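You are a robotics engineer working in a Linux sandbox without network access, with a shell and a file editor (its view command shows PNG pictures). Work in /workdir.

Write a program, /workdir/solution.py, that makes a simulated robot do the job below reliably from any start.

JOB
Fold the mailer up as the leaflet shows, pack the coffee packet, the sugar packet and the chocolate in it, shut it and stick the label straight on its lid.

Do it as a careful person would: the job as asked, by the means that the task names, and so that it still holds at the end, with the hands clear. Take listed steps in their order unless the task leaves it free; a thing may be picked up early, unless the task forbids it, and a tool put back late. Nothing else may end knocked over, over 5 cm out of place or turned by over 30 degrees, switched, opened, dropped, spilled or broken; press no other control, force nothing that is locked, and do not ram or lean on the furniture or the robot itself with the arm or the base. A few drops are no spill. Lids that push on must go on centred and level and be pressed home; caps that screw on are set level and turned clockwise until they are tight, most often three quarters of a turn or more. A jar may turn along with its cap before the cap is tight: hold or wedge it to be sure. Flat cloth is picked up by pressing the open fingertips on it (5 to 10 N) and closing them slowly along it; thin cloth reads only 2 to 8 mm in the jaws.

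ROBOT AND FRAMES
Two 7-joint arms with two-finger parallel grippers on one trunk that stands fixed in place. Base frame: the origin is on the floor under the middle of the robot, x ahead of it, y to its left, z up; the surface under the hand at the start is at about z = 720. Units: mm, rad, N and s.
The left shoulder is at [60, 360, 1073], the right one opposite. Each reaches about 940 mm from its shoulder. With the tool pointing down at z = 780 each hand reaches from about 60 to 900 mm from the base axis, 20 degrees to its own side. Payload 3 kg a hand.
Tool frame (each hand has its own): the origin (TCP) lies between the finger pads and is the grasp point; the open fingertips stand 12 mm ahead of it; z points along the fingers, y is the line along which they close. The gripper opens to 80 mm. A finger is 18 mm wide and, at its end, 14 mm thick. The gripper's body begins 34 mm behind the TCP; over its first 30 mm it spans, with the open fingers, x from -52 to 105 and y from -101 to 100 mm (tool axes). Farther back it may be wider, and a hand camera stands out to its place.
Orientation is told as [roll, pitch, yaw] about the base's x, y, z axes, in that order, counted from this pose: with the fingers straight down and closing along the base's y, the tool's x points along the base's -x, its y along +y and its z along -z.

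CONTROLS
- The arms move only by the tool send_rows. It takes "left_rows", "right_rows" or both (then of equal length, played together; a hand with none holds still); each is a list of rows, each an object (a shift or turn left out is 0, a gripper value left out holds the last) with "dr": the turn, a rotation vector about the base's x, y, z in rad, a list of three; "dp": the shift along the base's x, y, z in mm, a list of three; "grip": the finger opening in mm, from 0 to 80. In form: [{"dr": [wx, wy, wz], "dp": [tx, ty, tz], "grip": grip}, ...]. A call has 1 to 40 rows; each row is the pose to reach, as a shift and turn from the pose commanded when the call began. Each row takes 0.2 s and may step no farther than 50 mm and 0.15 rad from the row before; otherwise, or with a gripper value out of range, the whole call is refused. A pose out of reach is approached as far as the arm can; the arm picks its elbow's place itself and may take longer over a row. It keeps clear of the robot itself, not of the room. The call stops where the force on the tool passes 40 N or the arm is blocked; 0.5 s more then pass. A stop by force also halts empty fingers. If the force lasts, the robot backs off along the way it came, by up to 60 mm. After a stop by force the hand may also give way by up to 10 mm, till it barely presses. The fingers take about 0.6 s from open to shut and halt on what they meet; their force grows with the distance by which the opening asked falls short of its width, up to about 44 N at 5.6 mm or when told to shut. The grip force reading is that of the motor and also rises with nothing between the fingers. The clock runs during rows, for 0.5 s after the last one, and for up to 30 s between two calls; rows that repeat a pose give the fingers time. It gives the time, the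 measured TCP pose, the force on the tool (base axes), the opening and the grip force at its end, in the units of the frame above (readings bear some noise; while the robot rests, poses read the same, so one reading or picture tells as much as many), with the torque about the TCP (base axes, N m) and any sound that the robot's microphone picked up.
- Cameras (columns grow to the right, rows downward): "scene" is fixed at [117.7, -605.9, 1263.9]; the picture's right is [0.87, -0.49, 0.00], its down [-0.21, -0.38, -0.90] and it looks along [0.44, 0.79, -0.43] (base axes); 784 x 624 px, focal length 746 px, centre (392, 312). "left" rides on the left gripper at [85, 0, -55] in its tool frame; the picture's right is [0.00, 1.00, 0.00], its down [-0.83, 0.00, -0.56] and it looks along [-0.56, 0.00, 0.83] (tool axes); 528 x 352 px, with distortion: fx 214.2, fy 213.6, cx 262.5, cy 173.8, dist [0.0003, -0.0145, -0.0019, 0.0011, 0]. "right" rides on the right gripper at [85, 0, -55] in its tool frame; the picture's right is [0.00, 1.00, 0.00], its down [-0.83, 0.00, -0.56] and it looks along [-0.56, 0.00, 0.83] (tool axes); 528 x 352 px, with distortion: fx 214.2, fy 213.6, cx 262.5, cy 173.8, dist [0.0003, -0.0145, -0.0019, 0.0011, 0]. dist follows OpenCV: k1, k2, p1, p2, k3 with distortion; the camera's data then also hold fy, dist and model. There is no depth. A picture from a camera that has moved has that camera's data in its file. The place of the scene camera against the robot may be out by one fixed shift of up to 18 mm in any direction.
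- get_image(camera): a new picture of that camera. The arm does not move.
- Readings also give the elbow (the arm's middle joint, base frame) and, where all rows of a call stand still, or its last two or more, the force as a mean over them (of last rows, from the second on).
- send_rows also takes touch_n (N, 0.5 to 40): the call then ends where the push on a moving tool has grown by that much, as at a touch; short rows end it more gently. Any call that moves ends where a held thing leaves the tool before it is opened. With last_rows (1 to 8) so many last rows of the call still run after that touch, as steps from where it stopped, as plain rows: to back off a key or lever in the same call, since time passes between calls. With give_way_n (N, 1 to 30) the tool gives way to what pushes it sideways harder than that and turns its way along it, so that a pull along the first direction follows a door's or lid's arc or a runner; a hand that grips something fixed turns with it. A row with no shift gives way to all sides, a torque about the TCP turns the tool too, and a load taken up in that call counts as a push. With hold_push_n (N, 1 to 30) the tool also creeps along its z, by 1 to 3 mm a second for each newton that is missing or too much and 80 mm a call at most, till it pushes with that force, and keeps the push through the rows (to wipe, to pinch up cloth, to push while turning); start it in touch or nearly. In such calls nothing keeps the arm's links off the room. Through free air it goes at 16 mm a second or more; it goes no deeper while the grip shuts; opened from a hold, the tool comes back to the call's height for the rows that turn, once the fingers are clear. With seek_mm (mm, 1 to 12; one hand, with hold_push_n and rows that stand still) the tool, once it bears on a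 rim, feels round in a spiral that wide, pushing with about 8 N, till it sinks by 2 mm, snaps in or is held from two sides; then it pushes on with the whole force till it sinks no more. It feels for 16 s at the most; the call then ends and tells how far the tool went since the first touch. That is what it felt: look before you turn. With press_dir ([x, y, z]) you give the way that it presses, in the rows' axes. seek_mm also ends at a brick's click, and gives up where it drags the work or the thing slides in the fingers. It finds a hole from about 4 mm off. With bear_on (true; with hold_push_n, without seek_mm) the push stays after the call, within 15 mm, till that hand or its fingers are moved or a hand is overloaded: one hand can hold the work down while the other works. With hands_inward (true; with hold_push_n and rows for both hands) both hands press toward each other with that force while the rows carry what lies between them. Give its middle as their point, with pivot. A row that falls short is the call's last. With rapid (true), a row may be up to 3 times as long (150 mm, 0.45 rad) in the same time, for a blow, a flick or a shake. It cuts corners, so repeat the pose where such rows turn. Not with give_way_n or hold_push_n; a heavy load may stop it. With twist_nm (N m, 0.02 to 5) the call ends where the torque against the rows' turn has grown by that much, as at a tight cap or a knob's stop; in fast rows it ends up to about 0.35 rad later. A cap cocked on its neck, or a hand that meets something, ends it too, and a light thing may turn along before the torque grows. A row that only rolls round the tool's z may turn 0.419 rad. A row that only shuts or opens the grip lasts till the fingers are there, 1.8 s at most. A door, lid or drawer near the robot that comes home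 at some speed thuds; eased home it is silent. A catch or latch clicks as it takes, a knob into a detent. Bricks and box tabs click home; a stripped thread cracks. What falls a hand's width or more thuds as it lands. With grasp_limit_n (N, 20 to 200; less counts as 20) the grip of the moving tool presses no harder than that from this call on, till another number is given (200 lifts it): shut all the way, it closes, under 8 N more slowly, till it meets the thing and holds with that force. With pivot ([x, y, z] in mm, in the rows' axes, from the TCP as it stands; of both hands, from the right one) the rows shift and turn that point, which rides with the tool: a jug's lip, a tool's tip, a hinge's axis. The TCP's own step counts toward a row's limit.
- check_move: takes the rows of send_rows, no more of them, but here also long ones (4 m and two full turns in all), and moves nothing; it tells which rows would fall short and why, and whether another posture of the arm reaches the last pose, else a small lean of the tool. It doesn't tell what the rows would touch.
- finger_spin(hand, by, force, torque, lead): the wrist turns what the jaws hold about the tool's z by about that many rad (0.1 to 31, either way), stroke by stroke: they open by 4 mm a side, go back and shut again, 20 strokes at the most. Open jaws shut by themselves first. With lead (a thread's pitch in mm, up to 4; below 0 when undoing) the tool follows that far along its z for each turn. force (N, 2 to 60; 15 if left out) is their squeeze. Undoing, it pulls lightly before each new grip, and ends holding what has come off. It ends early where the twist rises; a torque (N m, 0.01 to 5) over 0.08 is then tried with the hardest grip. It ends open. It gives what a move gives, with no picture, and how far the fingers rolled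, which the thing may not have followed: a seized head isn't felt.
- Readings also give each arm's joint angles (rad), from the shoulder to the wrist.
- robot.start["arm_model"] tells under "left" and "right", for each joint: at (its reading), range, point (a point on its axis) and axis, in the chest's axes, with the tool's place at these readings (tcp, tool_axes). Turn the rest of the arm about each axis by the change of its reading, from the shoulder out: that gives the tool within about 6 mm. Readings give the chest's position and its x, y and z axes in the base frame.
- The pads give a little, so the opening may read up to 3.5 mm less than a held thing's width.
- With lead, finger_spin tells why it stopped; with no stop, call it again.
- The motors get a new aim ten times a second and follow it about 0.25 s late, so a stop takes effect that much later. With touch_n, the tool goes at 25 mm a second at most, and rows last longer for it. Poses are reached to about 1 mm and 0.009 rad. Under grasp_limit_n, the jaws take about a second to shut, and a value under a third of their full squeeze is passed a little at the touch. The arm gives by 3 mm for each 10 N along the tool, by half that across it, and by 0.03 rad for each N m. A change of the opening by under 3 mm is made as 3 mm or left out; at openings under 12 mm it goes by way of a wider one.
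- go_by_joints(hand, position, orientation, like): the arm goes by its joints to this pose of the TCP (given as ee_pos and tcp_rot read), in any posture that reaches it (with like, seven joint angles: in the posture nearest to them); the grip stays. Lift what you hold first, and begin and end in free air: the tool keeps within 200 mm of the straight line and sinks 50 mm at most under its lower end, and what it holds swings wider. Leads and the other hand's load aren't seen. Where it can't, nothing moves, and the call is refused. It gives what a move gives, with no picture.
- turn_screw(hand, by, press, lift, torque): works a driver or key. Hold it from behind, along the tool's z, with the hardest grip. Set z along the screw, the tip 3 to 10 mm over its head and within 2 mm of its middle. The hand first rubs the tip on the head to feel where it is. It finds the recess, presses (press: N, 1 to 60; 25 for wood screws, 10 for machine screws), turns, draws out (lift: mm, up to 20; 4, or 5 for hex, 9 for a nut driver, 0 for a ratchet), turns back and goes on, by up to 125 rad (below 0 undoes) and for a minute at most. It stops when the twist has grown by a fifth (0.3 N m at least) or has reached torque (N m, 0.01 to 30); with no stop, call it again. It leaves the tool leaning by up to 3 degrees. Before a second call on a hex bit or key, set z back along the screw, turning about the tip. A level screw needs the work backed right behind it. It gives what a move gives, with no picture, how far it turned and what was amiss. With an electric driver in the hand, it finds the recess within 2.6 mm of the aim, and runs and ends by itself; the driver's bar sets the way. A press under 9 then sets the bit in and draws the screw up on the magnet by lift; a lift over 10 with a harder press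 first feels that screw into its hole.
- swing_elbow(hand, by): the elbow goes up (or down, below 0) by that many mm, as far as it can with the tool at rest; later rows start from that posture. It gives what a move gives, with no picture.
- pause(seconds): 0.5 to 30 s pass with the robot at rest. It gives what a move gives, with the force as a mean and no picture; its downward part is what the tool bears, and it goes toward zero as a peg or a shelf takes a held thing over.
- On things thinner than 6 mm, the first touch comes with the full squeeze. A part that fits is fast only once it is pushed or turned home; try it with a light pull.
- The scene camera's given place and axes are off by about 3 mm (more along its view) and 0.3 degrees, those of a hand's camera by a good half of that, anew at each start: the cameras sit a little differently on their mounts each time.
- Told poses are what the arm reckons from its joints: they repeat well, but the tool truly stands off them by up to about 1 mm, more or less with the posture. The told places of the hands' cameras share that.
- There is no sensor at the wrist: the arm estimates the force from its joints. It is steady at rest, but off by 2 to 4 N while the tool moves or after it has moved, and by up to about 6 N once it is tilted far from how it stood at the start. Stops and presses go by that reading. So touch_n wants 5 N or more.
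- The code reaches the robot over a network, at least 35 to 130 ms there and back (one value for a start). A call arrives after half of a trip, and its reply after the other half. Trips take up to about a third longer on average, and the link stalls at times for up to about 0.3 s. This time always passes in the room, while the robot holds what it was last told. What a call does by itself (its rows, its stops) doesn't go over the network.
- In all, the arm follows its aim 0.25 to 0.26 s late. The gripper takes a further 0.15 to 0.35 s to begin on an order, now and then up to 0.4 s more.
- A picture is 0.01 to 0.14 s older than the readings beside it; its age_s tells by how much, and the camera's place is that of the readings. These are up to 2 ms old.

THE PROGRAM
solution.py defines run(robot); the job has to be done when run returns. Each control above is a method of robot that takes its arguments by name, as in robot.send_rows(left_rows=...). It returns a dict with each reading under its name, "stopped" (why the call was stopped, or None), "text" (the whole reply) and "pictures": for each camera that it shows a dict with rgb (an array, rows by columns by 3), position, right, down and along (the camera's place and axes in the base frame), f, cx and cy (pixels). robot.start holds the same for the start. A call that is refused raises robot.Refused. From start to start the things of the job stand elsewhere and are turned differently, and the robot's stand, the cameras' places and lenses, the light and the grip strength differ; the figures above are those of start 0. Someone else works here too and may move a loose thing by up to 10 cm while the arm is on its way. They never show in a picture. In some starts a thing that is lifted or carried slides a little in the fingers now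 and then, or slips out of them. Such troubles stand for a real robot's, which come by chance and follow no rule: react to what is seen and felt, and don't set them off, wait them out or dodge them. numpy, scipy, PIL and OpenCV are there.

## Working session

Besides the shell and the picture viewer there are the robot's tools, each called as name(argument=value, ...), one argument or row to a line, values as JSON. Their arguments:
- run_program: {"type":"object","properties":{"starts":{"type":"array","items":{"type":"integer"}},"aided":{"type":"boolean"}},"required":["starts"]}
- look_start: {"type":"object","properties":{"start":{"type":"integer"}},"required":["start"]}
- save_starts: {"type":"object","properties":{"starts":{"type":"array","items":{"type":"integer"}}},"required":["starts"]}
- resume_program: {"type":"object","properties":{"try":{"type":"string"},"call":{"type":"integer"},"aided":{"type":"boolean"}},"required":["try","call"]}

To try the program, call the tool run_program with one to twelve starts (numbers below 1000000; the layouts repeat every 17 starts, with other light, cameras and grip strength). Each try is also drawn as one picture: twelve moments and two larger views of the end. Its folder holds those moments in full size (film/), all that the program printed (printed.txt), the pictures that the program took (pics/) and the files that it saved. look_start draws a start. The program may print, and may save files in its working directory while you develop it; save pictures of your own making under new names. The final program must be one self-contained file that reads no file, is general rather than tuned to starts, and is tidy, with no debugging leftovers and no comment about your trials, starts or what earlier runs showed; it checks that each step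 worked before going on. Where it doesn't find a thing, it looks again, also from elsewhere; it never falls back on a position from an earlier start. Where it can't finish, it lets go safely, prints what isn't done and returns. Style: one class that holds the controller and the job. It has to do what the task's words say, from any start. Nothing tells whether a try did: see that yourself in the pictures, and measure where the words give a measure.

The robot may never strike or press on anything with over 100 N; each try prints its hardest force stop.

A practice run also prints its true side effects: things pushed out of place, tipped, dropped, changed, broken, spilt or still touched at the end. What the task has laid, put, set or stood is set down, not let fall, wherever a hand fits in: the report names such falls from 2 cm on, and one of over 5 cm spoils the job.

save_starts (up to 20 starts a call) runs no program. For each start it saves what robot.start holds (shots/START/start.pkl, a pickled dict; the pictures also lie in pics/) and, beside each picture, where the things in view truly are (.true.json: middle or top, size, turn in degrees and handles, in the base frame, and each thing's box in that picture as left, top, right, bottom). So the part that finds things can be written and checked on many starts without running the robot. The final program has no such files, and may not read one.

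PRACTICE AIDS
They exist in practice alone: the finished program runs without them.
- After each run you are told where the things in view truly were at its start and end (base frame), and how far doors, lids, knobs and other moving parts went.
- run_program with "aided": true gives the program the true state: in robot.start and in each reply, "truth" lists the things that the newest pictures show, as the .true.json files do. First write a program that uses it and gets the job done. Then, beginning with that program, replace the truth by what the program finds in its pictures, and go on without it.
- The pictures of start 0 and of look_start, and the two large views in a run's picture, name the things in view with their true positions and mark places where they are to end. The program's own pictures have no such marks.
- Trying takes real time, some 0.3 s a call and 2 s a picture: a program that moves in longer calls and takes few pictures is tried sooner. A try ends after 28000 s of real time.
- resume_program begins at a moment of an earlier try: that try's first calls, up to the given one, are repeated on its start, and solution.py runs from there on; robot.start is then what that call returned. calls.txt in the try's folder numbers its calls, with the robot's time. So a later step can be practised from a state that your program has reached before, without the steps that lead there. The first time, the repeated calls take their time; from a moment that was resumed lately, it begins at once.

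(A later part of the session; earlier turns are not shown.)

```bash
cd /workdir; cat dev/geo.py dev/clr.py
```

```text
# ---- mailer model (mailer frame: X right, Y toward the lid, z up from the table)
def mirror(half): return half + [(-x, y) for x, y in half[::-1]]
PANELS = {
    'base': (None, None, None, mirror([(108.3, -69), (108.3, 69)])),
    'front': ('base', (0, -69), (0, -1), mirror([(105, -69), (105, -141.5), (10, -141.5), (7, -134.5), (0.1, -131.5)])),
    'back': ('base', (0, 69), (0, 1), mirror([(105, 69), (105, 142)])),
    'lid': ('back', (0, 142), (0, 1), mirror([(96.7, 142), (96.7, 276.6)])),
    'tuck': ('lid', (0, 276.6), (0, 1), mirror([(91.5, 276.6), (91.5, 328), (78, 342)])),
}
for _s, _n in ((1, 'R'), (-1, 'L')):
    for _name, _par, _x, _poly in (
            ('fear', 'front', 105, [(105, -72), (169, -72), (169, -124), (145, -137), (105, -139)]),
            ('bear', 'back', 105, [(105, 72), (169, 72), (169, 124), (145, 137), (105, 139)]),
            ('wing', 'lid', 96.7, [(96.7, 145), (120, 152), (140, 171), (159, 200), (159, 246), (96.7, 269)]),
            ('outer', 'base', 108.3, [(108.3, -69), (181.2, -69), (181.2, 69), (108.3, 69)]),
            ('top', 'outer' + _n, 181.2, [(181.2, -65.5), (188.1, -65.5), (188.1, 65.5), (181.2, 65.5)]),
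            ('inner', 'top' + _n, 188.1, [(188.1, -65.5), (259, -63), (259, 63), (188.1, 65.5)])):
        PANELS[_name + _n] = (_par, (_s * _x, 0), (_s, 0), [(_s * x, y) for x, y in _poly])
def frames(ang):
    """panel -> (R, t) mapping flat coordinates (X, Y, off mid-plane) into the mailer frame"""
    F = {'base': (np.eye(3), np.array([0, 0, 1.5]))}
    for n, (par, piv, out, _) in PANELS.items():
        if par:
            Q = Rot.from_rotvec(np.cross([*out, 0], [0, 0, 1]) * np.radians(ang.get(n, 0))).as_matrix()
            piv = np.array([*piv, 0.]); R, t = F[par]
            F[n] = (R @ Q, R @ (piv - Q @ piv) + t)
    return F
def spot(ang, panel, p):
    R, t = frames(ang)[panel]; return R @ np.array(p, float) + t
TN = {'front': 'front wall', 'back': 'back wall', 'lid': 'lid', 'tuck': 'tuck flap'}
for _n, _w in (('R', 'right'), ('L', 'left')):
    for _a, _b in (('fear', 'front ear'), ('bear', 'back ear'), ('wing', 'lid wing'), ('outer', 'outer wall'), ('top', 'wall top'), ('inner', 'inner wall')):
        TN[_a + _n] = _w + ' ' + _b
def rot(axis, deg): return Rot.from_rotvec(unit(axis) * np.radians(deg)).as_matrix()
EX, EY, EZ = np.eye(3)
def proj(p, P):
    P = np.atleast_2d(P) - p['position']; z = P @ p['along']; x = P @ p['right'] / z; y = P @ p['down'] / z
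    if 'dist' in p:
        k1, k2, p1, p2, k3 = p['dist']; r2 = x * x + y * y; g = 1 + k1 * r2 + k2 * r2 * r2 + k3 * r2 ** 3
        x, y = x * g + 2 * p1 * x * y + p2 * (r2 + 2 * x * x), y * g + p1 * (r2 + 2 * y * y) + 2 * p2 * x * y
    return np.c_[p['f'] * x + p['cx'], p.get('fy', p['f']) * y + p['cy']]
def table_edge(p, ys):
    xs = np.arange(150, 460, 1.0); X, Y = np.meshgrid(xs, ys)
    uv = proj(p, np.c_[X.ravel(), Y.ravel(), np.full(X.size, 720.)]).astype(np.float32).reshape(*X.shape, 2)
    im = cv2.remap(p['rgb'], uv[..., 0], uv[..., 1], cv2.INTER_LINEAR).astype(float) + 3
    f = np.median(np.log(im[..., 1] / im[..., 2]), 0); g = np.convolve(f, [1] * 8 + [-1] * 8, 'valid')
    return xs[np.argmax(g) + 8] - 0.5
def locate(d, cams=('left', 'right')):
    T = d.truth(cams, False); A = []; B = []
    for k, (x, y) in {'front': (0, -105.25), 'back': (0, 105.5), 'outerL': (-144.7, 0), 'outerR': (144.7, 0)}.items():
        t = T.get('mailer ' + TN[k])
        if t: A.append({'front': (0, -69), 'back': (0, 69), 'outerL': (-108.3, 0), 'outerR': (108.3, 0)}[k]); B.append(t['pivot'][:2])
    A.append((0, 0)); B.append(T['mailer']['centre'][:2]); A = np.array(A); B = np.array(B)
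    a = A - A.mean(0); b = B - B.mean(0); yaw = np.arctan2((a[:, 0] * b[:, 1] - a[:, 1] * b[:, 0]).sum(), (a * b).sum())
    if len(A) < 3: yaw = np.radians(T['mailer']['yaw'])
    d.yaw = np.degrees(yaw); d.setframe(B.mean(0) - rot(EZ, d.yaw)[:2, :2] @ A.mean(0), d.yaw)
    d.ang = {**getattr(d, 'ang', {}), **{k: T['mailer ' + n]['now'] for k, n in TN.items() if 'mailer ' + n in T}}
    print('  at', d.c[:2], '%.1f' % d.yaw, 'z', T['mailer']['centre'][2], 'tilt', T['mailer']['tilt'], {k: v for k, v in d.ang.items() if abs(v) > 1.5 and 'mailer ' + TN[k] in T})
    return T
def drag(d, goal, gyaw):
    for it in range(5):
        e = np.array([goal[0], goal[1], 720]) - d.c; ey = gyaw - d.yaw
        if np.linalg.norm(e) < 4 and abs(ey) < 1.2: return
        pts = {'left': np.array([-140, 30, 0.]), 'right': np.array([140, 30, 0.])}
        RL, RR = d.WR([0, 0, -1], [-1, 0, 0]), d.WR([0, 0, -1], [1, 0, 0])
        d.go2((pts['left'] + [0, 0, 80], RL, 0), (pts['right'] + [0, 0, 80], RR, 0))
        d.go2((pts['left'] + [0, 0, 28],), (pts['right'] + [0, 0, 28],))
        d.go2((pts['left'] + [0, 0, 16.5],), (pts['right'] + [0, 0, 16.5],), step=3)
        d.send({h: [(*d.cmd[h], None)] * 4 for h in pts}, hold_push_n=14, press_dir=[0, 0, -1])
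        mv = {h: (np.array([goal[0], goal[1], 720]) + rot(EZ, gyaw) @ pts[h] - d.W(pts[h])) * 1.45 for h in pts}
        k = min(1, 70 / max(np.linalg.norm(v) for v in mv.values())); n = int(max(np.linalg.norm(v) for v in mv.values()) * k / 6) + 1
        for h in pts: d.cmd[h] = d.pose(h)
        d.send({h: [(d.cmd[h][0] + mv[h] * k * i / n, d.cmd[h][1], None) for i in range(1, n + 1)] for h in pts}, hold_push_n=14, press_dir=[0, 0, -1])
        for h in pts: d.cmd[h] = d.pose(h)
        d.go2((pts['left'] + [0, 0, 130],), (pts['right'] + [0, 0, 130],))
        locate(d)
PIV = {'front': ((0, -69), (-1, 0)), 'back': ((0, 69), (1, 0)), 'outerL': ((-108.3, 0), (0, 1)), 'outerR': ((108.3, 0), (0, -1))}
def see(d, cams=('scene', 'left', 'right'), tag='', keep=False):
    """aided: full pose and angles"""
    T = d.truth(cams, False); A = []; B = []
    for k, (p, ax) in PIV.items():
        t = T.get('mailer ' + TN[k])
        if t:
            for s in (-40, 40): A.append(np.array([*p, 1.5]) + s * np.array([*ax, 0])); B.append(np.array(t['pivot']) + s * np.array(t['axis']))
    if 'mailer' in T: A.append([0, 0, 1.5]); B.append(T['mailer']['centre'])
    d.ang = {**getattr(d, 'ang', {}), **{k: T['mailer ' + n]['now'] for k, n in TN.items() if 'mailer ' + n in T}}
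    if len(A) >= 3:
        A = np.array(A, float); B = np.array(B, float)
        Q = Rot.align_vectors(B - B.mean(0), A - A.mean(0))[0].as_matrix(); t = B.mean(0) - Q @ A.mean(0)
        d.full = (Q, t); e = Rot.from_matrix(Q).as_euler('xyz', degrees=True)
        if not keep: d.yaw = e[2]; d.setframe(t, e[2])
        print(tag, 't%.0f' % d.last['time'], t, e, ' '.join('%s%s%.0f' % (k, '=' if 'mailer ' + TN[k] in T else '~', v) for k, v in d.ang.items() if abs(v) > 1.5))
    else: print(tag, 'no pose', d.ang)
    return T
def force(d, h): return d.M.T @ np.array(d.last[h + '_contact_force'])
def press(d, h, p, R, g=None, n=18):
    d.loaded.discard(h)
    d.mgo(h, [p[0], p[1], 90], R, g=g); d.mgo(h, [p[0], p[1], 26]); f0 = force(d, h)[2]
    d.mgo(h, [p[0], p[1], 10], step=2, touch_n=8); d.loaded.add(h)
    for k in range(3):
        f = force(d, h)[2] - f0
        if f > n - 3: break
        d.go(h, d.cmd[h][0] - [0, 0, (n - f) / 3.0], step=2)
    print('press', force(d, h), d.loc(h), k)
def free(d, h, up=70):
    d.go(h, d.cmd[h][0] + [0, 0, up]); d.loaded.discard(h); d.cmd[h] = d.pose(h)
def wait(d, s): d.send({h: [(*d.cmd[h], None)] * int(s * 5) for h in d.cmd})
# clearance model of a hand against the mailer panels (mailer frame)
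def _box(x, y, z, st=5):
    g = [np.linspace(a, b, max(2, int((b - a) / st) + 1)) for a, b in (x, y, z)]
    P = np.stack(np.meshgrid(*g, indexing='ij'), -1); m = np.ones(P.shape[:3], bool); m[1:-1, 1:-1, 1:-1] = False
    return P[m]
def _cyl(r, z, st=8):
    a = np.arange(0, 2 * np.pi, st / r); zz = np.arange(z[0], z[1] + 1, st)
    return np.array([(r * np.cos(t), r * np.sin(t), h) for t in a for h in zz])
HANDPARTS = {'body': _box((-32, 32), (-102, 102), (-100, -34)), 'block': _box((-55, -32), (-20, 20), (-82, -46)),
             'cam': np.r_[_box((75, 116), (-17, 17), (-82, -48)), _box((32, 75), (-8, 8), (-80, -60))],
             'link': np.r_[_cyl(44, (-160, -100)), _cyl(56, (-265, -160))]}
def fingers(w):
    P = _box((-8.8, 8.8), (0, 14), (-34, 12.2), 2.5); P[:, 1] *= 1 + np.clip(-P[:, 2] - 8, 0, 26) / 26 * 0.85
    P[:, 1] += w / 2
    return {'f+': P, 'f-': P * [1, -1, 1]}
def polydist(Q, poly):
    poly = np.array(poly, float); a = poly; b = np.roll(poly, -1, 0); e = b - a
    d = Q[:, None, :2] - a; t = np.clip((d * e).sum(-1) / np.maximum((e * e).sum(-1), 1e-9), 0, 1)
    d2 = ((d - t[..., None] * e) ** 2).sum(-1).min(1)
    y = Q[:, 1:2]; cr = ((a[:, 1] > y) != (b[:, 1] > y)) & (Q[:, :1] < a[:, 0] + e[:, 0] * (y - a[:, 1]) / np.where(e[:, 1] == 0, 1e-9, e[:, 1]))
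    d2[cr.sum(1) % 2 == 1] = 0
    return np.sqrt(d2 + Q[:, 2] ** 2) - 1.5
def handpts(p, R, w): return {k: P @ R.T + p for k, P in {**HANDPARTS, **fingers(w)}.items()}
def clear(p, R, w, ang, lim=8, T=None):
    F = frames(ang); out = []
    for k, P in handpts(np.array(p, float), R, w).items():
        if P[:, 2].min() < lim: out.append((k, 'table', round(P[:, 2].min(), 1)))
        if T is not None: P = (P - T[1]) @ T[0]
        for n, (Q, t) in F.items():
            L = (P - t) @ Q; L = L[np.abs(L[:, 2]) < lim + 1.5]
            if len(L):
                m = polydist(L, PANELS[n][3]).min()
                if m < lim: out.append((k, n, round(m, 1)))
    return ' '.join('%s/%s:%g' % o for o in out)
def handgap(a, b):
    from scipy.spatial import cKDTree
    A = np.concatenate(list(handpts(*a).values())); B = np.concatenate(list(handpts(*b).values()))
    return cKDTree(A).query(B)[0].min()
def draw(ang, hands=(), views=((-60, 25), (-90, 0), (0, 0), (-90, 89)), T=None, c=(0, 30, 90), sc=0.75, size=400):
    ims = []
    for az, el in views:
        az, el = np.radians([az, el]); v = np.array([np.cos(az) * np.cos(el), np.sin(az) * np.cos(el), np.sin(el)])
        r = np.array([-np.sin(az), np.cos(az), 0]); u = np.cross(v, r)
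        P = []; C = []
        for i, (n, (Q, t)) in enumerate(frames(ang).items()):
            poly = np.array(PANELS[n][3], float); lo, hi = poly.min(0), poly.max(0)
            G = np.stack(np.meshgrid(np.arange(lo[0], hi[0] + 1, 1.), np.arange(lo[1], hi[1] + 1, 1.), [0.]), -1).reshape(-1, 3)
            m = np.zeros((int(hi[1] - lo[1]) + 3, int(hi[0] - lo[0]) + 3), np.uint8); pl = np.round(poly - lo).astype(np.int32)
            cv2.fillPoly(m, [pl], 1); cv2.polylines(m, [pl], True, 2, 2)
            k = m[np.round(G[:, 1] - lo[1]).astype(int), np.round(G[:, 0] - lo[0]).astype(int)]; G = G[k > 0] @ Q.T + t; k = k[k > 0]
            if T is not None: G = G @ T[0].T + T[1]
            base = np.array([(120, 170, 210), (110, 200, 140), (220, 170, 120)][1 if 'ear' in n else 2 if n[:3] in ('out', 'top', 'inn') else 0]) * (0.65 + 0.35 * abs(Q[:, 2] @ unit([.3, -.5, .8])))
            P.append(G); C.append(np.where(k[:, None] == 2, base * 0.4, base))
        for j, h in enumerate(hands):
            for k, G in handpts(np.array(h[0], float), h[1], h[2]).items():
                G = np.concatenate([G + o for o in np.eye(3) * 1.0]); P.append(G); C.append(np.tile((40, 40, 200) if k[0] == 'f' else (0, 0, 0) if k == 'cam' else [(130, 130, 130), (170, 120, 170)][j], (len(G), 1)))
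        P = np.concatenate(P) - c; C = np.concatenate(C); o = np.argsort(P @ v)
        im = np.full((size, size, 3), 255, np.uint8); x = (size / 2 + sc * P[o] @ r).astype(int); y = (size / 2 - sc * P[o] @ u).astype(int)
        ok = (x >= 0) & (x < size) & (y >= 0) & (y < size); im[y[ok], x[ok]] = C[o][ok]
        if el == 0: cv2.line(im, (0, int(size / 2 + sc * c[2])), (size, int(size / 2 + sc * c[2])), (0, 0, 0))
        ims.append(im)
    return np.hstack(ims)
```

```bash
cd /workdir; cat dev/s1.py dev/s2.py dev/s3.py dev/s4.py dev/e1.py
```

```text
def under(d,th,p,X,Y,w,lid):
    a={'back':th,'lid':lid,'wingL':w}
    c=spot(a,'wingL' if X<-97 else 'lid',[X,Y,-1.5]); Q=frames(a)['lid'][0]; P=np.radians(p)
    R=Q@axes([np.cos(P),0,-np.sin(P)],[0,0,1])
    return d.W(c-R@[9,0,12]),d.M@R,0
def wingpose(d,th):
    K=[20,35,50,65,80,140]
    return under(d,th,np.interp(th,K,[20,10,-2,-22,-32,-35]),np.interp(th,K,[-126,-123,-121,-112,-107,-107]),np.interp(th,K,[236,236,236,236,225,195]),np.interp(th,K,[18,14,12,8,8,8]),np.interp(th,K,[9,12,10,7,5,8]))
def step1(d):
    locate(d,('scene',))
    d.go('left',[480,d.c[1]+200,950],axes([0,0,-1],[0,1,0])); d.go('right',[400,d.c[1]-200,950],axes([0,0,-1],[0,-1,0]))
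    edge=table_edge(d.pic('right'),np.arange(-270,-200,5.)+d.c[1]); print('edge',edge)
    drag(d,(edge+141.5-50,d.c[1]),-90)
    Ye=edge-d.c[0]
    d.mgo('left',[-260,200,200],d.WR([0.8,0,-.6],[0,-1,0]))
    p,R,_=wingpose(d,20); d.go('left',p+d.M@[-70,0,90],R,0)
    RH=d.WR([0,0,-1],[0,-1,0])
    d.mgo('right',[0,-138,130],RH,g=80); d.mgo('right',[0,-138,26]); d.mgo('right',[0,-138,15-0.5*(129+Ye)],step=3)
    see(d,tag='seesaw',keep=True)
    d.go('left',p+d.M@[-60,0,10]); d.go('left',p,step=15)
    d.mgo('right',[0,-138,30],step=3); d.mgo('right',[0,-138,90]); see(d,tag='let go',keep=True)
    press(d,'right',[0,0],d.WR([0,np.sin(.3),-np.cos(.3)],[0,-1,0]),80); see(d,tag='held')
def arc(d,a,b): d.send({'left':[wingpose(d,t) for t in np.linspace(a,b,int(abs(b-a)/5)+1)]})
def step2(d):
    a=20
    for b in (100,):
        arc(d,a,b); a=b; see(d,tag=b,keep=True)
    wait(d,10); arc(d,100,45); see(d,tag='rest')
    free(d,'right'); press(d,'right',[238,10],d.WR([0,0,-1],[1,0,0]),80); see(d,tag='held')
    arc(d,45,137); see(d,tag=137,keep=True)
    free(d,'right',120); see(d,tag='alone')
    P=lambda t: touchpose({'back':t},'back',(20,69+55),leanR(0,18,90),60)
    check(d,P(125),'press',12); goto(d,'right',P(125),(130,30,90)); goto(d,'right',P(125),(0,15,60)); goto(d,'right',P(125))
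    for t in (147,152,154):
        goto(d,'right',P(t),step=2); see(d,tag=t,keep=True); print(force(d,'right'))
        if d.ang['back']>=146.5: break
    d.loaded.add('right'); hold(d,15); see(d,tag='held',keep=True); goto(d,'right',P(125),step=4); d.loaded.discard('right'); goto(d,'right',P(125),(0,15,60)); goto(d,'right',P(125),(190,0,70)); see(d,tag='alone')
    press(d,'right',[238,10],d.WR([0,0,-1],[1,0,0]),80)
    arc(d,137,72)
    p,R=d.cmd['left']; d.go('left',p+d.M@[-120,15,60]); see(d,tag='rest')
XH=75; HH=54
def holder(tilt=0,wall=90,up=0,g=0):
    Q=rot(EX,-tilt); o=np.array([0,69,1.5])
    return o+Q@(spot({'front':wall},'front',[XH,-69-HH,0])-o)+[0,0,up],Q@rot(EX,90-wall)@leanR(10,0,0),g
def bear(d,h,n=15):
    f0=force(d,h)[2]; d.loaded.add(h)
    for k in range(5):
        f=force(d,h)[2]-f0
        if f>n-3: break
        d.go(h,d.cmd[h][0]-[0,0,min(5,(n-f)/3.0)],step=2)
    print('bear',h,force(d,h),d.loc(h),k)
def step3(d):
    # tip the blank back by its lid
    b=d.ang['back']+d.ang['lid']*0.7
    free(d,'right'); RH=d.WR([0,0,-1],[0,-1,0])
    def tip(t,r=250):
        t=np.radians(t); return d.W([-20,69+r*np.cos(t)-10.5*np.sin(t),1.5+r*np.sin(t)+12+2*np.cos(t)]),RH,0
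    d.mgo('right',[330,-60,300],d.WR([0,0,-1],[1,0,0]),g=80)
    d.mgo('left',[-260,-40,290],RH,g=0); d.go('left',tip(b+15)[0])
    d.send({'left':[tip(t) for t in np.linspace(b+15,18,22)]})
    d.mgo('left',[-150,250,300]); d.mgo('left',[-300,0,300],d.WR([0,0,-1],[-1,0,0]))
def flatframe(d):
    Q,t=d.full; B=Q@[0,69,1.5]+t; d.setframe(B-d.M@[0,69,0],d.yaw); return -Rot.from_matrix(Q).as_euler('xyz',degrees=True)[0]
def step4(d):
    see(d,tag='tipped'); dz=(d.full[0]@[0,69,1.5]+d.full[1])[2]-721.5; tau=flatframe(d); h='right'
    om=max(tau,72); P=holder(tau,0,g=70,up=dz); P=(P[0],holder(tau,om-tau)[1],70)
    goto(d,h,P,(0,0,70)); d.repose(h,120); goto(d,h,P,step=15); goto(d,h,(*P[:2],0)); see(d,tag='pinched',keep=True)
    play(d,h,[holder(t,np.interp(t,[0,tau],[90,om])-t,up=np.interp(t,[0,20,tau],[5,2,dz])) for t in np.linspace(tau,0,18)]); see(d,tag='down',keep=True)
    d.setframe([440,d.c[1]],-90); goto(d,h,holder(up=5),step=15); goto(d,h,holder(up=-8),step=2,touch_n=6); bear(d,h); see(d,tag='set')
def swap(d,h):
    goto(d,h,holder(g=50),(110,0,110)); d.repose(h,120); goto(d,h,holder(g=50),(10,0,60)); goto(d,h,holder(g=50),step=15); goto(d,h,holder())
    o=OTHER[h]; d.loaded.add(h); d.go(o,d.cmd[o][0],g=50); d.loaded.discard(o); goto(d,o,holder(g=50),(10,0,60)); goto(d,o,holder(g=50),(150,0,130)); bear(d,h); see(d,tag='swapped')
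def mkR(az,lean,roll):
    az,lean,roll=np.radians([az,lean,roll])
    return Rot.from_rotvec(np.array([-np.sin(az),np.cos(az),0])*lean).as_matrix()@Rot.from_euler('z',roll).as_matrix()@axes([0,0,-1],[1,0,0])
def leanR(lx,ly,roll):
    # wrist displaced toward +X by lx and toward +Y by ly degrees; camera toward azimuth roll
    return Rot.from_rotvec(np.radians([-ly,lx,0])).as_matrix()@Rot.from_euler('z',np.radians(roll)).as_matrix()@axes([0,0,-1],[1,0,0])
def mirror_pose(P,sx=1,sy=1):
    S=np.diag([sx,sy,1.]); R=S@P[1]
    if sx*sy<0: R=R*[1,-1,1]
    return S@P[0],R,P[2]
def touchpose(ang,panel,xy,R,w=0,side=0,face=-1,inside=False):
    """TCP with the fingertip (side: which finger, 0 both) on a panel's outer (face -1) or inner face"""
    ys={0:(-w/2-14,w/2+14),1:(w/2,w/2+14),-1:(-w/2-14,-w/2)}[side]
    tips=np.array([(x,y,12.2) for x in(-9,9) for y in ys])
    Q,t=frames(ang)[panel]; c=Q@[*xy,1.5*face]+t
    kk=-face*tips@R.T@Q[:,2]; wt=np.exp((kk-kk.max())/2)
    return c-R@(wt@tips/wt.sum()),R,w
def knots(K,F,f): return np.array([np.interp(f,F,k) for k in np.array(K,float).T])
def earpose(f,wall,K,which='back'):
    K=np.array(K,float); lx,ly,ro,h,r,w=knots(K[:,1:],K[:,0],f); e=which[0]+'earR'; s=1 if which=='back' else -1
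    return touchpose({which:wall,e:f},e,(105+r,s*(69+h)),leanR(lx,ly,ro),w,-1 if w>0 else 0,inside=w>0)
KB1=[[-24,35,11,18,46,52,80],[40,33,-8,-28,45,52,66],[100,20,-6,-67,40,52,50]]
KB2=[[35,31,-27,-56,38,52,0],[90,10,-22,-62,47,52,0],[142,8,-8,-90,46,52,0]]
KF=[[-14,5,0,-85,43,50,0],[70,3,0,-95,46,50,0],[145,10,0,-100,48,50,0]]
SIDE={'right':1,'left':-1}; OTHER={'right':'left','left':'right'}; SN={'right':'R','left':'L'}
def mir(h,P): return mirror_pose(P,SIDE[h])
def play(d,h,P,**kw): return d.send({h:[(d.W(p),d.M@R,g) for p,R,g in [mir(h,q) for q in P]]},**kw)
def goto(d,h,P,off=(0,0,0),**kw):
    P=mir(h,(P[0]+np.array(off),P[1],P[2])); return d.go(h,d.W(P[0]),d.M@P[1],P[2],**kw)
def check(d,P,tag='',lim=6,ang=None,h='right'): 
    c=clear(*mir(h,P),{**d.ang,**(ang or {})},lim)
    if c: print('CLR',tag,c)
    if any(float(x.split(':')[1])<0 for x in c.split() if x[0]!='f'): raise Abort
def hold(d,s):
    for k in range(int(np.ceil(s/8))): wait(d,min(8,s-8*k))
def sweep(d,h,P,a,b,st=9): play(d,h,[P(f) for f in np.linspace(a,b,int(abs(b-a)/st)+2)])
KB=[[-22,35,-8,-10,49,52,0],[30,27,-9,-40,48,52,0],[90,20,-14,-85,50,52,0],[142,21,-18,-113,48,52,0]]
def ears(d,h):
    wingback(d,h); w=d.ang['back']
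    P=lambda f: earpose(f,np.interp(f,[-22,40,90,125],[w,88,82,70]),KB); back=-60*P(-24)[1][:,2]
    check(d,P(-24),'ear0',h=h)
    goto(d,h,P(-24),back+[40,0,60]); d.repose(h,100); goto(d,h,P(-24),back); goto(d,h,P(-24),step=15)
    sweep(d,h,P,-24,50); see(d,tag='50',keep=True); sweep(d,h,P,50,100); see(d,tag='100',keep=True); sweep(d,h,P,100,145); see(d,tag='145',keep=True)
    hold(d,10); sweep(d,h,P,145,68); goto(d,h,P(68),(40,-20,80))
    P=lambda f: earpose(f,90,KF,'front')
    goto(d,h,P(-14),(0,0,80)); goto(d,h,P(-14),step=15); sweep(d,h,P,-14,145); see(d,tag='front',keep=True); hold(d,10); sweep(d,h,P,145,70); goto(d,h,P(70),(30,0,90)); see(d,tag='ears')
def wingpinch(w,f,g,lid=0):
    Q,t=frames({'back':w,'wingR':f,'lid':lid})['wingR']; a=np.radians(28)
    return Q@[140,230,0]+t,Q@axes([-np.sin(a),-np.cos(a),0],[1,0,0]),g
def wingback(d,h):
    w=d.ang['back']; P=wingpinch(w,0,80)
    check(d,P,'wing0',h=h); goto(d,h,P,-60*P[1][:,2]+[40,0,20]); d.repose(h,100); goto(d,h,P,-60*P[1][:,2]); goto(d,h,P,step=20); goto(d,h,wingpinch(w,0,5))
    play(d,h,[wingpinch(t,0,5) for t in np.linspace(w,86,6)]); see(d,tag='wing',keep=True)
    P=lambda f: wingpinch(86,f,5); sweep(d,h,P,0,-100); see(d,tag='wing',keep=True); print(force(d,h)); hold(d,8); sweep(d,h,P,-100,-56)
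    P=wingpinch(86,-56,40); goto(d,h,P); goto(d,h,P,-60*P[1][:,2]); goto(d,h,P,-60*P[1][:,2]+[80,-60,0]); see(d,tag='wing')
def pitchR(P): P=np.radians(P); return axes([-np.cos(P),0,-np.sin(P)],[0,-1,0])
def tipat(xz,P,g,y,Y):
    """pose with the fingertip point at tool y (toward outside positive) on xz"""
    R=pitchR(P); u=np.array([np.sin(np.radians(P)),0,-np.cos(np.radians(P))])
    return np.array([xz[0],Y,xz[1]])-12.2*R[:,2]-y*u,R,g
def flapat(f,Y=-30):
    r=np.interp(f,[20,50,90],[134,128,122]); k=np.interp(f,[20,50],[15,1.5]); p=np.interp(f,[20,40],[58,50]); f=np.radians(f)
    return tipat((108.3+r*np.cos(f)+k*np.sin(f),1.5+r*np.sin(f)-k*np.cos(f)),p,0,-14,Y)
def flapup(d,h,Y=-30,tilt=30):
    o=OTHER[h]; dz=d.loc(o)[2]-HH-1.5; pre=d.cmd[o]
    play(d,o,[holder(r,up=dz) for r in np.linspace(0,tilt,8)]); see(d,tag='tilted',keep=True)
    Q,t=d.full; tip=d.M.T@(Q@[262*SIDE[h],-36,0]+t-d.c)
    P=tipat((abs(tip[0])-14,tip[2]-24),58,0,-14,Y)
    goto(d,h,P,(60,0,120)); goto(d,h,P,(40,0,5)); goto(d,h,P,step=15)
    play(d,o,[holder(r,up=dz+1) for r in np.linspace(tilt,0,8)]); bear(d,o); see(d,tag='under')
def tuckpose(t,lid=0,s=1):
    q=spot({'back':t,'lid':lid},'tuck',[50,342,0]); return q+[0,9*s,-4],axes([0,0,-1],[0,-1,0]),0
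def restore(d,h):
    P=tuckpose
    goto(d,h,P(58),(220,-120,60)); goto(d,h,P(58),(200,0,50)); goto(d,h,P(58))
    play(d,h,[P(f) for f in list(np.linspace(58,84,7))+[86,88,88,88]+[84,78,72]]); goto(d,h,P(72),(0,0,50)); goto(d,h,P(72),(220,-80,50)); see(d,tag='restored')
def lidback(d,h):
    P=lambda l: tuckpose(88,l,-1)
    goto(d,h,P(12),(200,-20,40)); goto(d,h,P(12),(0,-10,40)); goto(d,h,P(12)); sweep(d,h,P,12,-32,5); see(d,tag='lid',keep=True); hold(d,4); sweep(d,h,P,-32,0,5); goto(d,h,P(0),(0,0,40)); goto(d,h,P(0),(220,-40,40)); see(d,tag='lidback')
def rollover(d,h,Y=-25):
    o=OTHER[h]
    def at(psi,g):
        s=np.radians(psi); return tipat((105-42*np.sin(s)+4*np.cos(s),76+42*np.cos(s)+3*np.sin(s)),50,g,-g/2,Y)
    goto(d,h,tipat((118,115),50,0,0,Y))
    play(d,h,[at(f,np.interp(f,[10,55],[0,54])) for f in np.linspace(0,60,13)])
    for S in ([(110.5,62,P,54) for P in np.linspace(52,90,8)],[(110.5,z,90,g) for z,g in zip(np.linspace(62,36,8),np.linspace(54,42,8))],[(110.5,36,90,g) for g in np.repeat(np.arange(38,17,-4),2)]):
        play(d,h,[tipat((x,z),P,g,g/2,Y) for x,z,P,g in S]); see(d,tag='roll',keep=True); print('   ',force(d,h),force(d,o),d.last[h+'_gripper_width'])
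    P=tipat((104.9,36),90,0,0,Y); play(d,h,[P]*5); see(d,tag='shut',keep=True); print('   ',force(d,h),force(d,o),d.last[h+'_gripper_width'])
    P=(*P[:2],50); play(d,h,[P]*4); see(d,tag='open',keep=True); goto(d,h,P,(0,0,70)); goto(d,h,P,(100,0,110))
def wallR(d):
    h='right'; flapup(d,h); sweep(d,h,flapat,24,98,6); hold(d,3); sweep(d,h,flapat,98,35,6); goto(d,h,flapat(35),(70,0,30)); goto(d,h,flapat(35),(70,0,150))
    restore(d,h)
    goto(d,h,flapat(35),(70,0,150)); d.repose(h,120); goto(d,h,flapat(35),(60,0,20)); goto(d,h,flapat(35)); sweep(d,h,flapat,35,88,6); see(d,tag='up',keep=True); rollover(d,h)
def wallL(d):
    h='left'; lidback(d,h); flapup(d,h); sweep(d,h,flapat,24,88,6); see(d,tag='up',keep=True); rollover(d,h)
def st(d,tag,h='right'):
    txt=[l for l in d.last['text'].split('\n') if not l.startswith(('left_','right_','time','chest','left joints','right joints'))]
    T=d.truth((h,'scene'),False); n='mailer '+h+' '
    print(tag,'w',d.last[h+'_gripper_width'],[T[n+k]['now'] if n+k in T else None for k in ('outer wall','wall top','inner wall')],force(d,h),force(d,OTHER[h])[::2],d.loc(h)[::2],*txt)
def main(d):
    see(d); d.loaded.add('left'); h='right'; Y=-25
    d.loaded.add(h)
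    for z in (34,32,30,28,26,24,22):
        P=tipat((109.3,z),90,10,5,Y); play(d,h,[(*P[:2],None)]*2,grasp_limit_n=20); st(d,z)
        if force(d,h)[2]>27: break
    play(d,h,[(*P[:2],13)]*3); st(d,'loose')
    P=tipat((109.8,36),90,10,5,Y); play(d,h,[(*P[:2],50)]*4); st(d,'open')
```

```bash
cd /workdir; ls runs | tail -8; tail -30 runs/064_start7/printed.txt; tail -22 runs/064_start7/calls.txt | cut -c1-150; ls runs/064_start7 runs/064_start7/pics | tail -30; cat dev/lib.py dev/cam.py dev/opt.py dev/mont.py
```

```text
057_start7
058_start7
059_start7
060_start7
061_start7
062_start7
063_start7
064_start7
 t402 [449.8 -30.6 720.3] [  0.3   0.  -88.7] front=89 back=87 fearR=90 bearR=90 wingR=-52 outerR=90 topR=71 innerR=109 fearL=85 bearL=91
34 w 9.4 [90.3, 71.0, 109.1] [9.6 2.2 8.1] [-7. 26.] [104.8  48.3]
32 w 9.4 [90.3, 71.2, 108.9] [10.3 -0.3 15. ] [-6.8 25.7] [104.8  48.2]
30 w 9.4 [90.3, 74.2, 106.0] [10.4 -0.9 20.4] [-6.8 25.3] [104.7  47.9]
SOUND heard: click, click
28 w 9.6 [90.3, 79.8, 100.4] [10.3 -0.3 23. ] [-6.7 25. ] [104.8  47.1] heard: click, click
26 w 9.6 [90.3, 79.8, 100.4] [10.7  1.2 25.5] [-6.6 24.6] [104.8  45.3]
24 w 9.6 [90.3, 79.8, 100.4] [10.1 -0.7 25.2] [-6.7 24.8] [104.5  43.2]
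22 w 9.6 [90.3, 80.8, 99.5] [11.1 -1.8 29.4] [-6.6 24.7] [104.6  42.7]
STOP stopped in row 3 (right hand): the force on the tool passed its limit at 59 N (the readings are from after the stop); the commanded pose is now the measured one
aborted t412 [449.  -31.6 720.5] [  0.    0.  -89.5] front=89 back=88 fearR=90 bearR=90 wingR=-52 outerR=90 topR=92 innerR=88 fearL=85 bearL=91
312 404.6 s send_rows
313 404.6 s get_image
314 404.7 s get_image
315 405.7 s send_rows
316 405.7 s get_image
317 405.8 s get_image
318 406.8 s send_rows
319 406.8 s get_image
320 406.9 s get_image
321 407.8 s send_rows
322 407.9 s get_image
323 407.9 s get_image
324 409.4 s send_rows
325 409.5 s get_image
326 409.5 s get_image
327 410.5 s send_rows
328 410.6 s get_image
329 410.7 s get_image
330 411.7 s send_rows
331 411.7 s get_image
332 411.8 s get_image
333 411.9 s get_image
356_right.json
356_right.png
357_scene.json
357_scene.png
359_right.json
359_right.png
360_scene.json
360_scene.png
362_right.json
362_right.png
363_scene.json
363_scene.png
365_right.json
365_right.png
366_scene.json
366_scene.png
368_right.json
368_right.png
369_scene.json
369_scene.png
371_right.json
371_right.png
372_scene.json
372_scene.png
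374_scene.json
374_scene.png
375_left.json
375_left.png
376_right.json
376_right.png
import glob
for _f in ['/workdir/dev/%s.py'%n for n in ('base','geo','clr')]+sorted(glob.glob('/workdir/dev/s[0-9].py')): exec(open(_f).read())
class _D:
    M=np.eye(3); c=np.zeros(3)
    def W(s,p): return np.array(p,float)
    def WR(s,z,x): return axes(z,x)
D=_D()
import numpy as np, cv2, json, pickle
from PIL import Image
def load(path):
    p=json.load(open(path.replace('.png','.json')))
    p={k:(np.array(v,float) if isinstance(v,list) else v) for k,v in p.items()}
    p['rgb']=np.array(Image.open(path).convert('RGB'))
    return p
def proj(p,P):
    P=np.atleast_2d(P)-p['position']
    x=P@p['right'];y=P@p['down'];z=P@p['along']
    x=x/z;y=y/z
    if 'dist' in p:
        k1,k2,p1,p2,k3=p['dist'];r2=x*x+y*y
        g=1+k1*r2+k2*r2*r2+k3*r2**3
        x,y=x*g+2*p1*x*y+p2*(r2+2*x*x),y*g+p1*(r2+2*y*y)+2*p2*x*y
    return np.c_[p['f']*x+p['cx'],p.get('fy',p['f'])*y+p['cy']]
def ray(p,uv):
    uv=np.atleast_2d(np.array(uv,float))
    K=np.array([[p['f'],0,p['cx']],[0,p.get('fy',p['f']),p['cy']],[0,0,1]])
    n=cv2.undistortPoints(uv.reshape(-1,1,2),K,np.array(p.get('dist',np.zeros(5)),float)).reshape(-1,2)
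    return n[:,:1]*p['right']+n[:,1:]*p['down']+p['along']
def onz(p,uv,z):
    d=ray(p,uv);t=(z-p['position'][2])/d[:,2]
    return p['position']+d*t[:,None]
def ortho(p,c,ex,ey,ur,vr,res):
    u=np.arange(ur[0],ur[1],res);v=np.arange(vr[1],vr[0],-res)
    U,V=np.meshgrid(u,v)
    P=np.array(c)+U.reshape(-1,1)*np.array(ex)+V.reshape(-1,1)*np.array(ey)
    q=proj(p,P).astype(np.float32).reshape(len(v),len(u),2)
    bad=((P-p['position'])@p['along']<0.5*np.linalg.norm(P-p['position'],axis=1)).reshape(len(v),len(u))
    q[bad]=-1
    return cv2.remap(p['rgb'],q[...,0],q[...,1],cv2.INTER_CUBIC)
def truth(s):
    T={}
    for c in ('scene','left','right'):
        for t in json.load(open(f'/workdir/shots/{s}/pics/000_{c}.true.json'))['things']: T[t['name']]=t
    return T
def start(s): return pickle.load(open(f'/workdir/shots/{s}/start.pkl','rb'))
import sys
exec(open('/workdir/dev/opt1.py').read().split("if __name__")[0])
def handcloud(p,R,w): 
    P=np.concatenate(list(handpts(np.array(p,float),R,w).values())); return P[::3]
def cem(cost,m,sg,it=22,n=24,seed=0):
    rng=np.random.default_rng(seed); m=np.array(m,float); sg=np.array(sg,float); best=(cost(m),m)
    for i in range(it):
        X=m+sg*rng.normal(size=(n,len(m)));c=np.array([cost(x) for x in X]);o=np.argsort(c)[:n//4]
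        if c[o[0]]<best[0]:best=(c[o[0]],X[o[0]])
        sg=0.7*sg+0.3*np.sqrt(((X[o]-m)**2).mean(0));m=X[o].mean(0)
    return best[1]
def gap(P,O,fing=True):
    p,R,w=P; B=np.r_[BOX,boxes(w)] if fing else BOX
    L=(O-p)@R; L=L[(np.abs(L[:,0]-30)<125)&(np.abs(L[:,1])<140)&(L[:,2]<50)]
    return min(sdf(L,B)-1.5,35) if len(L) else 35
def floor(P):
    p,R,w=P; W=corners(np.r_[BOX,boxes(w)])@R.T+p
    return min(W[:,2].min()-3,np.maximum(265+W[:,1],W[:,2]-80).min())
import sys
from PIL import Image
def mont(files,out,cols,scale=1.0):
    ims=[Image.open(f).convert('RGB') for f in files]
    w,h=int(max(i.width for i in ims)*scale),int(max(i.height for i in ims)*scale)
    rows=(len(ims)+cols-1)//cols
    M=Image.new('RGB',(w*cols,h*rows))
    for k,i in enumerate(ims):
        M.paste(i.resize((int(i.width*scale),int(i.height*scale)),Image.LANCZOS),((k%cols)*w,(k//cols)*h))
    M.save(out)
if __name__=='__main__':
    mont(sys.argv[4:],sys.argv[1],int(sys.argv[2]),float(sys.argv[3]))
```

View /workdir/runs/064_start7/film.png

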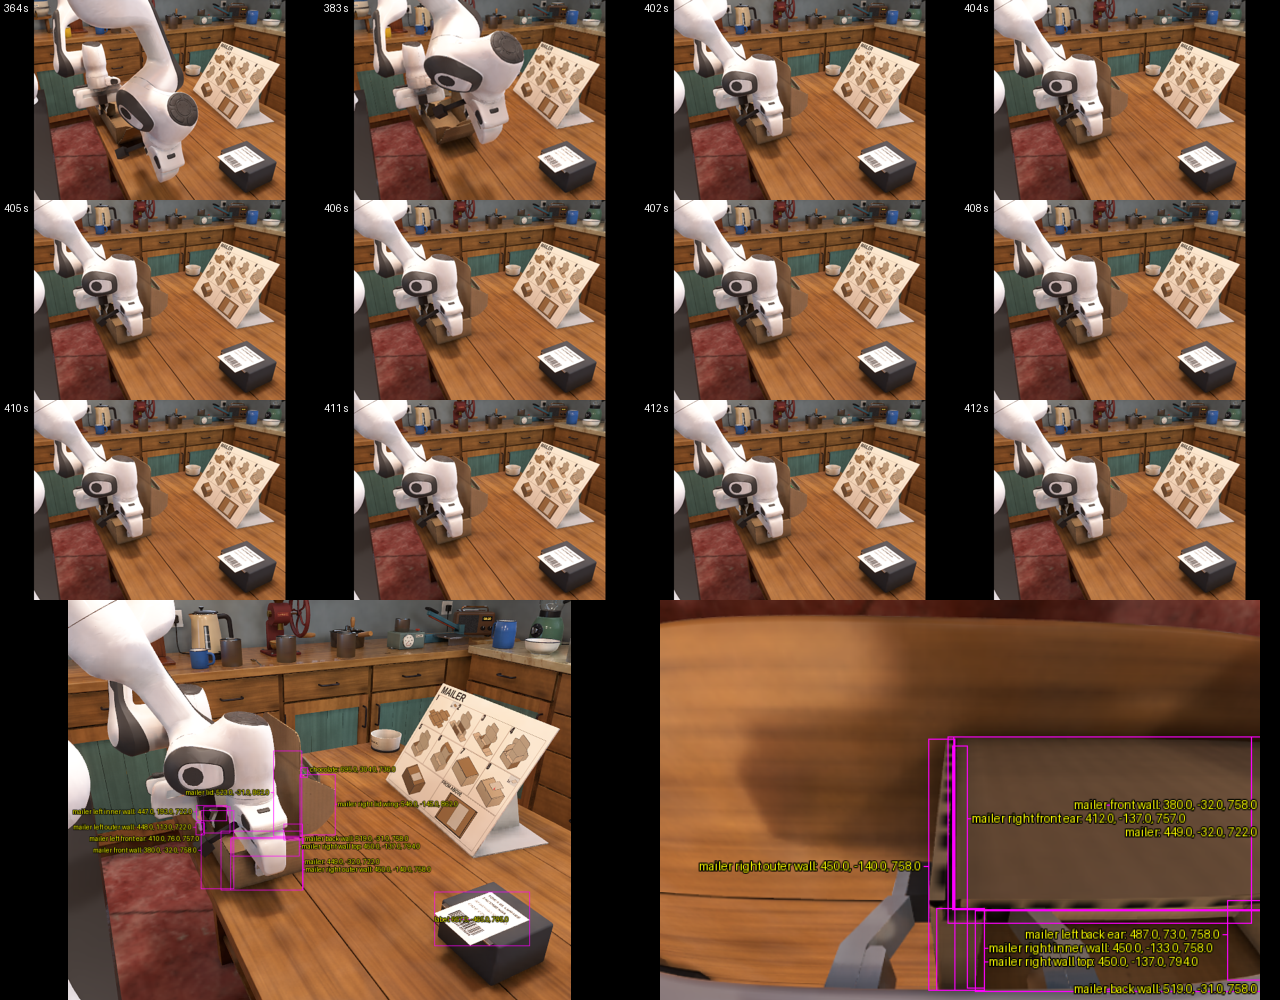

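```bash
cd /workdir; ls runs/063_start7; cat runs/063_start7/printed.txt | tail -30; f=runs/063_start7/solution.py; [ -f $f ] && sed -n '/^def st(/,$p' $f; cat dev/tail.sh; cat runs/059_start7/printed.txt | tail -40
```

```text
calls.txt
film
film.png
pics
printed.txt
solution.py
 t365 [449.2 -30.6 720.1] [  0.3  -0.2 -88.7] front=89 back=72 fearR=86 bearR=89 outerR=46 topR=7 innerR=3 fearL=85 bearL=91
bear left [-6.6 -0.7 28.8] [-75.  -69.7  55. ] 1
restored t377 [449.2 -30.8 720.3] [  0.3   0.  -88.7] front=89 back=88 fearR=86 bearR=89 outerR=46 topR~7 innerR~3 fearL=85 bearL=91 wingR=-52
  repose right 0.84 -0.44 -1.07 2.75 0.39 0.78 -0.49 -> 0.82 -0.42 -1.04 2.75 0.42 0.79 -0.51 
up t389 [449.2 -31.2 720.3] [  0.3   0.  -88.7] front=90 back=88 fearR=89 bearR=89 outerR=83 topR=8 innerR=4 fearL=85 bearL=91 wingR=-52
roll w 54.5 [90.3, 91.7, 14.0] [ 0.7 -1.3  2.1] [-3.2 27.8] [82.9 74.8]
roll w 40.8 [90.3, 99.7, 40.8] [-0.  -1.   2.9] [-3.6 27.9] [89.6 48.1]
lean w 27.4 [90.3, 99.5, 59.0] [ 4.4 -1.6  2.9] [-3.6 28.2] [96.8 46.6]
shut w 19.2 [90.3, 79.2, 88.9] [ 2.9 -0.5  1.1] [-3.6 27.7] [100.5  47.3]
90 w 9.1 [90.3, 70.6, 109.4] [8.5 0.1 3.9] [-7.2 28.7] [104.7  48.2]
84 w 10.1 [90.1, 66.6, 113.3] [-2.5  1.4  2.4] [-6.2 28. ] [105.1  48.3]
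80 w 11.3 [90.2, 64.0, 115.8] [-4.   1.3  0.8] [-7.3 29.7] [105.6  48.3]
 t404 [449.2 -31.2 720.3] [  0.3  -0.  -89.1] front=89 back=87 fearR=90 bearR=90 outerR=90 topR=64 innerR=116 fearL=85 bearL=91 wingR=-52
def st(d,tag,h='right'):
    txt=[l for l in d.last['text'].split('\n') if not l.startswith(('left_','right_','time','chest','left joints','right joints'))]
    T=d.truth((h,'scene'),False); n='mailer '+h+' '
    print(tag,'w',d.last[h+'_gripper_width'],[T[n+k]['now'] if n+k in T else None for k in ('outer wall','wall top','inner wall')],force(d,h),force(d,OTHER[h])[::2],d.loc(h)[::2],*txt)
def main(d):
    see(d); d.loaded.add('left'); h='right'; Y=-25; bear(d,'left',12)
    restore(d,h)
    goto(d,h,flapat(35),(70,0,150)); d.repose(h,120); goto(d,h,flapat(35),(60,0,20)); goto(d,h,flapat(35)); sweep(d,h,flapat,35,88,6); see(d,tag='up',keep=True)
    def at(psi,g):
        s=np.radians(psi); return tipat((105-42*np.sin(s)+4*np.cos(s),76+42*np.cos(s)+3*np.sin(s)),50,g,-g/2,Y)
    goto(d,h,tipat((118,115),50,0,0,Y))
    play(d,h,[at(f,np.interp(f,[10,55],[0,54])) for f in np.linspace(0,60,13)])
    for S in ([(110.5,62,P,54) for P in np.linspace(52,90,8)],[(110.5,z,90,g) for z,g in zip(np.linspace(62,36,8),np.linspace(54,42,8))]):
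        play(d,h,[tipat((x,z),P,g,g/2,Y) for x,z,P,g in S]); st(d,'roll')
    d.loaded.add(h)
    for k in range(3):
        play(d,h,[tipat((110,36),P,28,14,Y) for P in (92,94,96)]); st(d,'lean')
        P=tipat((109.5,36),96,18,9,Y); play(d,h,[(*P[:2],0)]*5); st(d,'shut')
        for p in (90,84,80):
            g=d.last[h+'_gripper_width']-2; P=tipat((109.5,36),p,max(10,g),max(10,g)/2,Y); play(d,h,[(*P[:2],0)]*2); st(d,p)
        if d.last[h+'_gripper_width']<12: break
        play(d,h,[(*P[:2],28)]*3)
    see(d,keep=True)
def run(robot):
    d = Dev(robot)
    try: main(d)
    except Abort: see(d,tag='aborted',keep=True)
#!/bin/bash
ls -d /workdir/runs/* | tail -1
wing t176 [444.2 -34.9 720.1] [  0.4   0.2 -91.5] front=89 back=87 bearR=-10 bearL=-9 wingL=-95
[-2.5  3.1  0.1]
wing t191 [443.1 -33.9 720.1] [  0.4   0.2 -90.8] front=89 back=85 bearR=-10 bearL~-9 wingL=-51
CLR ear0 block/wingL:3.6
  repose left -0.94 0.43 1.18 2.47 0.66 0.31 -1.86 -> -0.94 0.44 1.19 2.48 0.64 0.30 -1.84 
50 t201 [442.  -33.  720.3] [  0.    0.2 -90. ] front=89 back=94 bearR=-10 bearL=40 wingL=-51
100 t203 [442.2 -33.4 720.1] [  0.3   0.2 -90.4] front=89 back=91 bearR~-10 bearL=107 wingL=-51
145 t206 [442.2 -33.5 719.9] [  0.3   0.2 -90.4] front=89 back=79 bearR=-10 bearL=153 wingL=-51
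front t228 [443.  -34.  720.1] [  0.3   0.2 -90.6] front=89 back=74 bearR=-10 fearL=143 bearL=91 wingL~-51
ears t244 [443.  -33.6 719.7] [  0.3  -0.  -90.5] front=89 back=74 bearR=-10 fearL=85 bearL=91 wingL~-51
  repose left -1.46 0.38 1.83 2.83 -0.55 0.40 -0.70 -> -1.44 0.40 1.80 2.82 -0.59 0.41 -0.67 
bear left [-0.6  0.1 15.6] [-74.8 -68.5  54.8] 1
swapped t260 [444.8 -33.5 720.1] [  0.3  -0.2 -90.4] front=89 back=75 bearR=-10 fearL=85 bearL=91 wingL~-51
  repose right -0.97 0.42 1.09 2.16 0.17 0.98 -1.48 -> -0.95 0.41 1.08 2.16 0.18 0.98 -1.49 
wing t270 [444.8 -33.5 720.1] [  0.3  -0.2 -90.4] front=89 back=86 bearR=-10 fearL=85 bearL=91 wingL~-51
wing t273 [447.1 -33.1 720.4] [  0.   -0.4 -89.3] front=89 back=85 bearR=-10 wingR=-97 fearL=85 bearL=91 wingL=-51
[ 4.3  0.8 -2.1]
wing t289 [445.9 -33.4 719.9] [  0.4  -0.2 -90.2] front=89 back=84 bearR=-10 wingR=-50 fearL=85 bearL=91 wingL=-51
CLR ear0 block/wingR:2.8
  repose right -1.14 0.41 1.23 2.50 0.62 0.40 -1.94 -> -1.15 0.42 1.23 2.50 0.60 0.39 -1.93 
50 t299 [445.8 -33.6 720.5] [  0.    0.  -90.4] front=89 back=92 bearR=46 wingR=-50 fearL=85 bearL=91 wingL~-51
100 t301 [445.8 -33.5 720.3] [ -0.   -0.2 -90.4] front=89 back=88 bearR=102 wingR=-50 fearL=85 bearL=91 wingL~-51
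145 t303 [446.  -33.  719.7] [  0.3   0.  -90. ] front=89 back=80 bearR=152 wingR=-50 fearL=85 bearL=91 wingL~-51
front t327 [445.8 -33.  720.1] [  0.3  -0.2 -90.2] front=89 back=75 fearR=142 bearR=90 wingR=-50 fearL=85 bearL=91 wingL~-51
ears t342 [445.8 -33.  719.9] [  0.3  -0.2 -90.2] front=89 back=75 fearR=85 bearR=90 wingR=-50 fearL=85 bearL=91 wingL~-51
tilted t344 [455.3 -32.  754.9] [-29.9   0.  -90. ] front=90 back=73 fearR=84 bearR=90 wingR~-50 fearL=85 bearL=91 wingL~-51
bear left [-1.4 -0.3 17.5] [-75.6 -68.3  54.6] 2
under t352 [449.  -30.6 720.1] [  0.3  -0.2 -88.9] front=89 back=72 fearR=84 bearR=90 wingR=-50 outerR=10 topR=6 innerR=5 fearL=85 bearL=91 wingL~-51
restored t378 [448.8 -30.8 720.1] [  0.3  -0.2 -89.1] front=89 back=91 fearR=86 bearR=90 wingR=-50 outerR=46 topR~6 innerR~5 fearL=85 bearL=91 wingL~-51
  repose right 0.82 -0.44 -1.05 2.76 0.39 0.78 -0.48 -> 0.80 -0.43 -1.02 2.76 0.42 0.78 -0.50 
up t389 [448.8 -31.  720.3] [  0.3   0.  -89.2] front=89 back=91 fearR=89 bearR=90 wingR=-50 outerR=83 topR=8 innerR=4 fearL=85 bearL=91 wingL~-51
roll t395 [448.2 -31.  719.9] [  0.3  -0.2 -89.2] front=89 back=91 fearR=90 bearR=90 wingR=-50 outerR=90 topR=93 innerR=14 fearL=85 bearL=91 wingL~-51
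    [ 0.2 -1.5  0.7] [-4.   1.2 16.9] 54.0
roll t398 [448.2 -31.  719.9] [  0.3  -0.2 -89.2] front=89 back=91 fearR=90 bearR=90 wingR=-50 outerR=90 topR=99 innerR=41 fearL=85 bearL=90 wingL~-51
    [-1.2 -0.8  1.1] [-3.9  0.8 17. ] 41.0
roll t401 [448.  -31.4 720.3] [  0.3   0.  -89.5] front=89 back=91 fearR=90 bearR~90 wingR=-50 outerR=89 topR=95 innerR=68 fearL=85 bearL=90 wingL~-51
    [-2.9 -0.1 -0.4] [-4.1  0.8 17.1] 20.6
shut t403 [448.8 -33.  720.3] [ -0.   -0.2 -89.2] front=89 back=91 fearR=90 bearR~90 wingR=-50 outerR=89 topR=89 innerR=76 fearL=85 bearL=90 wingL~-51
    [-5.9 -1.9  1. ] [ 2.   0.5 15.8] 19.0
open t405 [448.8 -33.  720.1] [  0.3  -0.2 -89.2] front=89 back=91 fearR=90 bearR~90 wingR=-50 outerR=89 topR=88 innerR=67 fearL=85 bearL=90 wingL~-51
```

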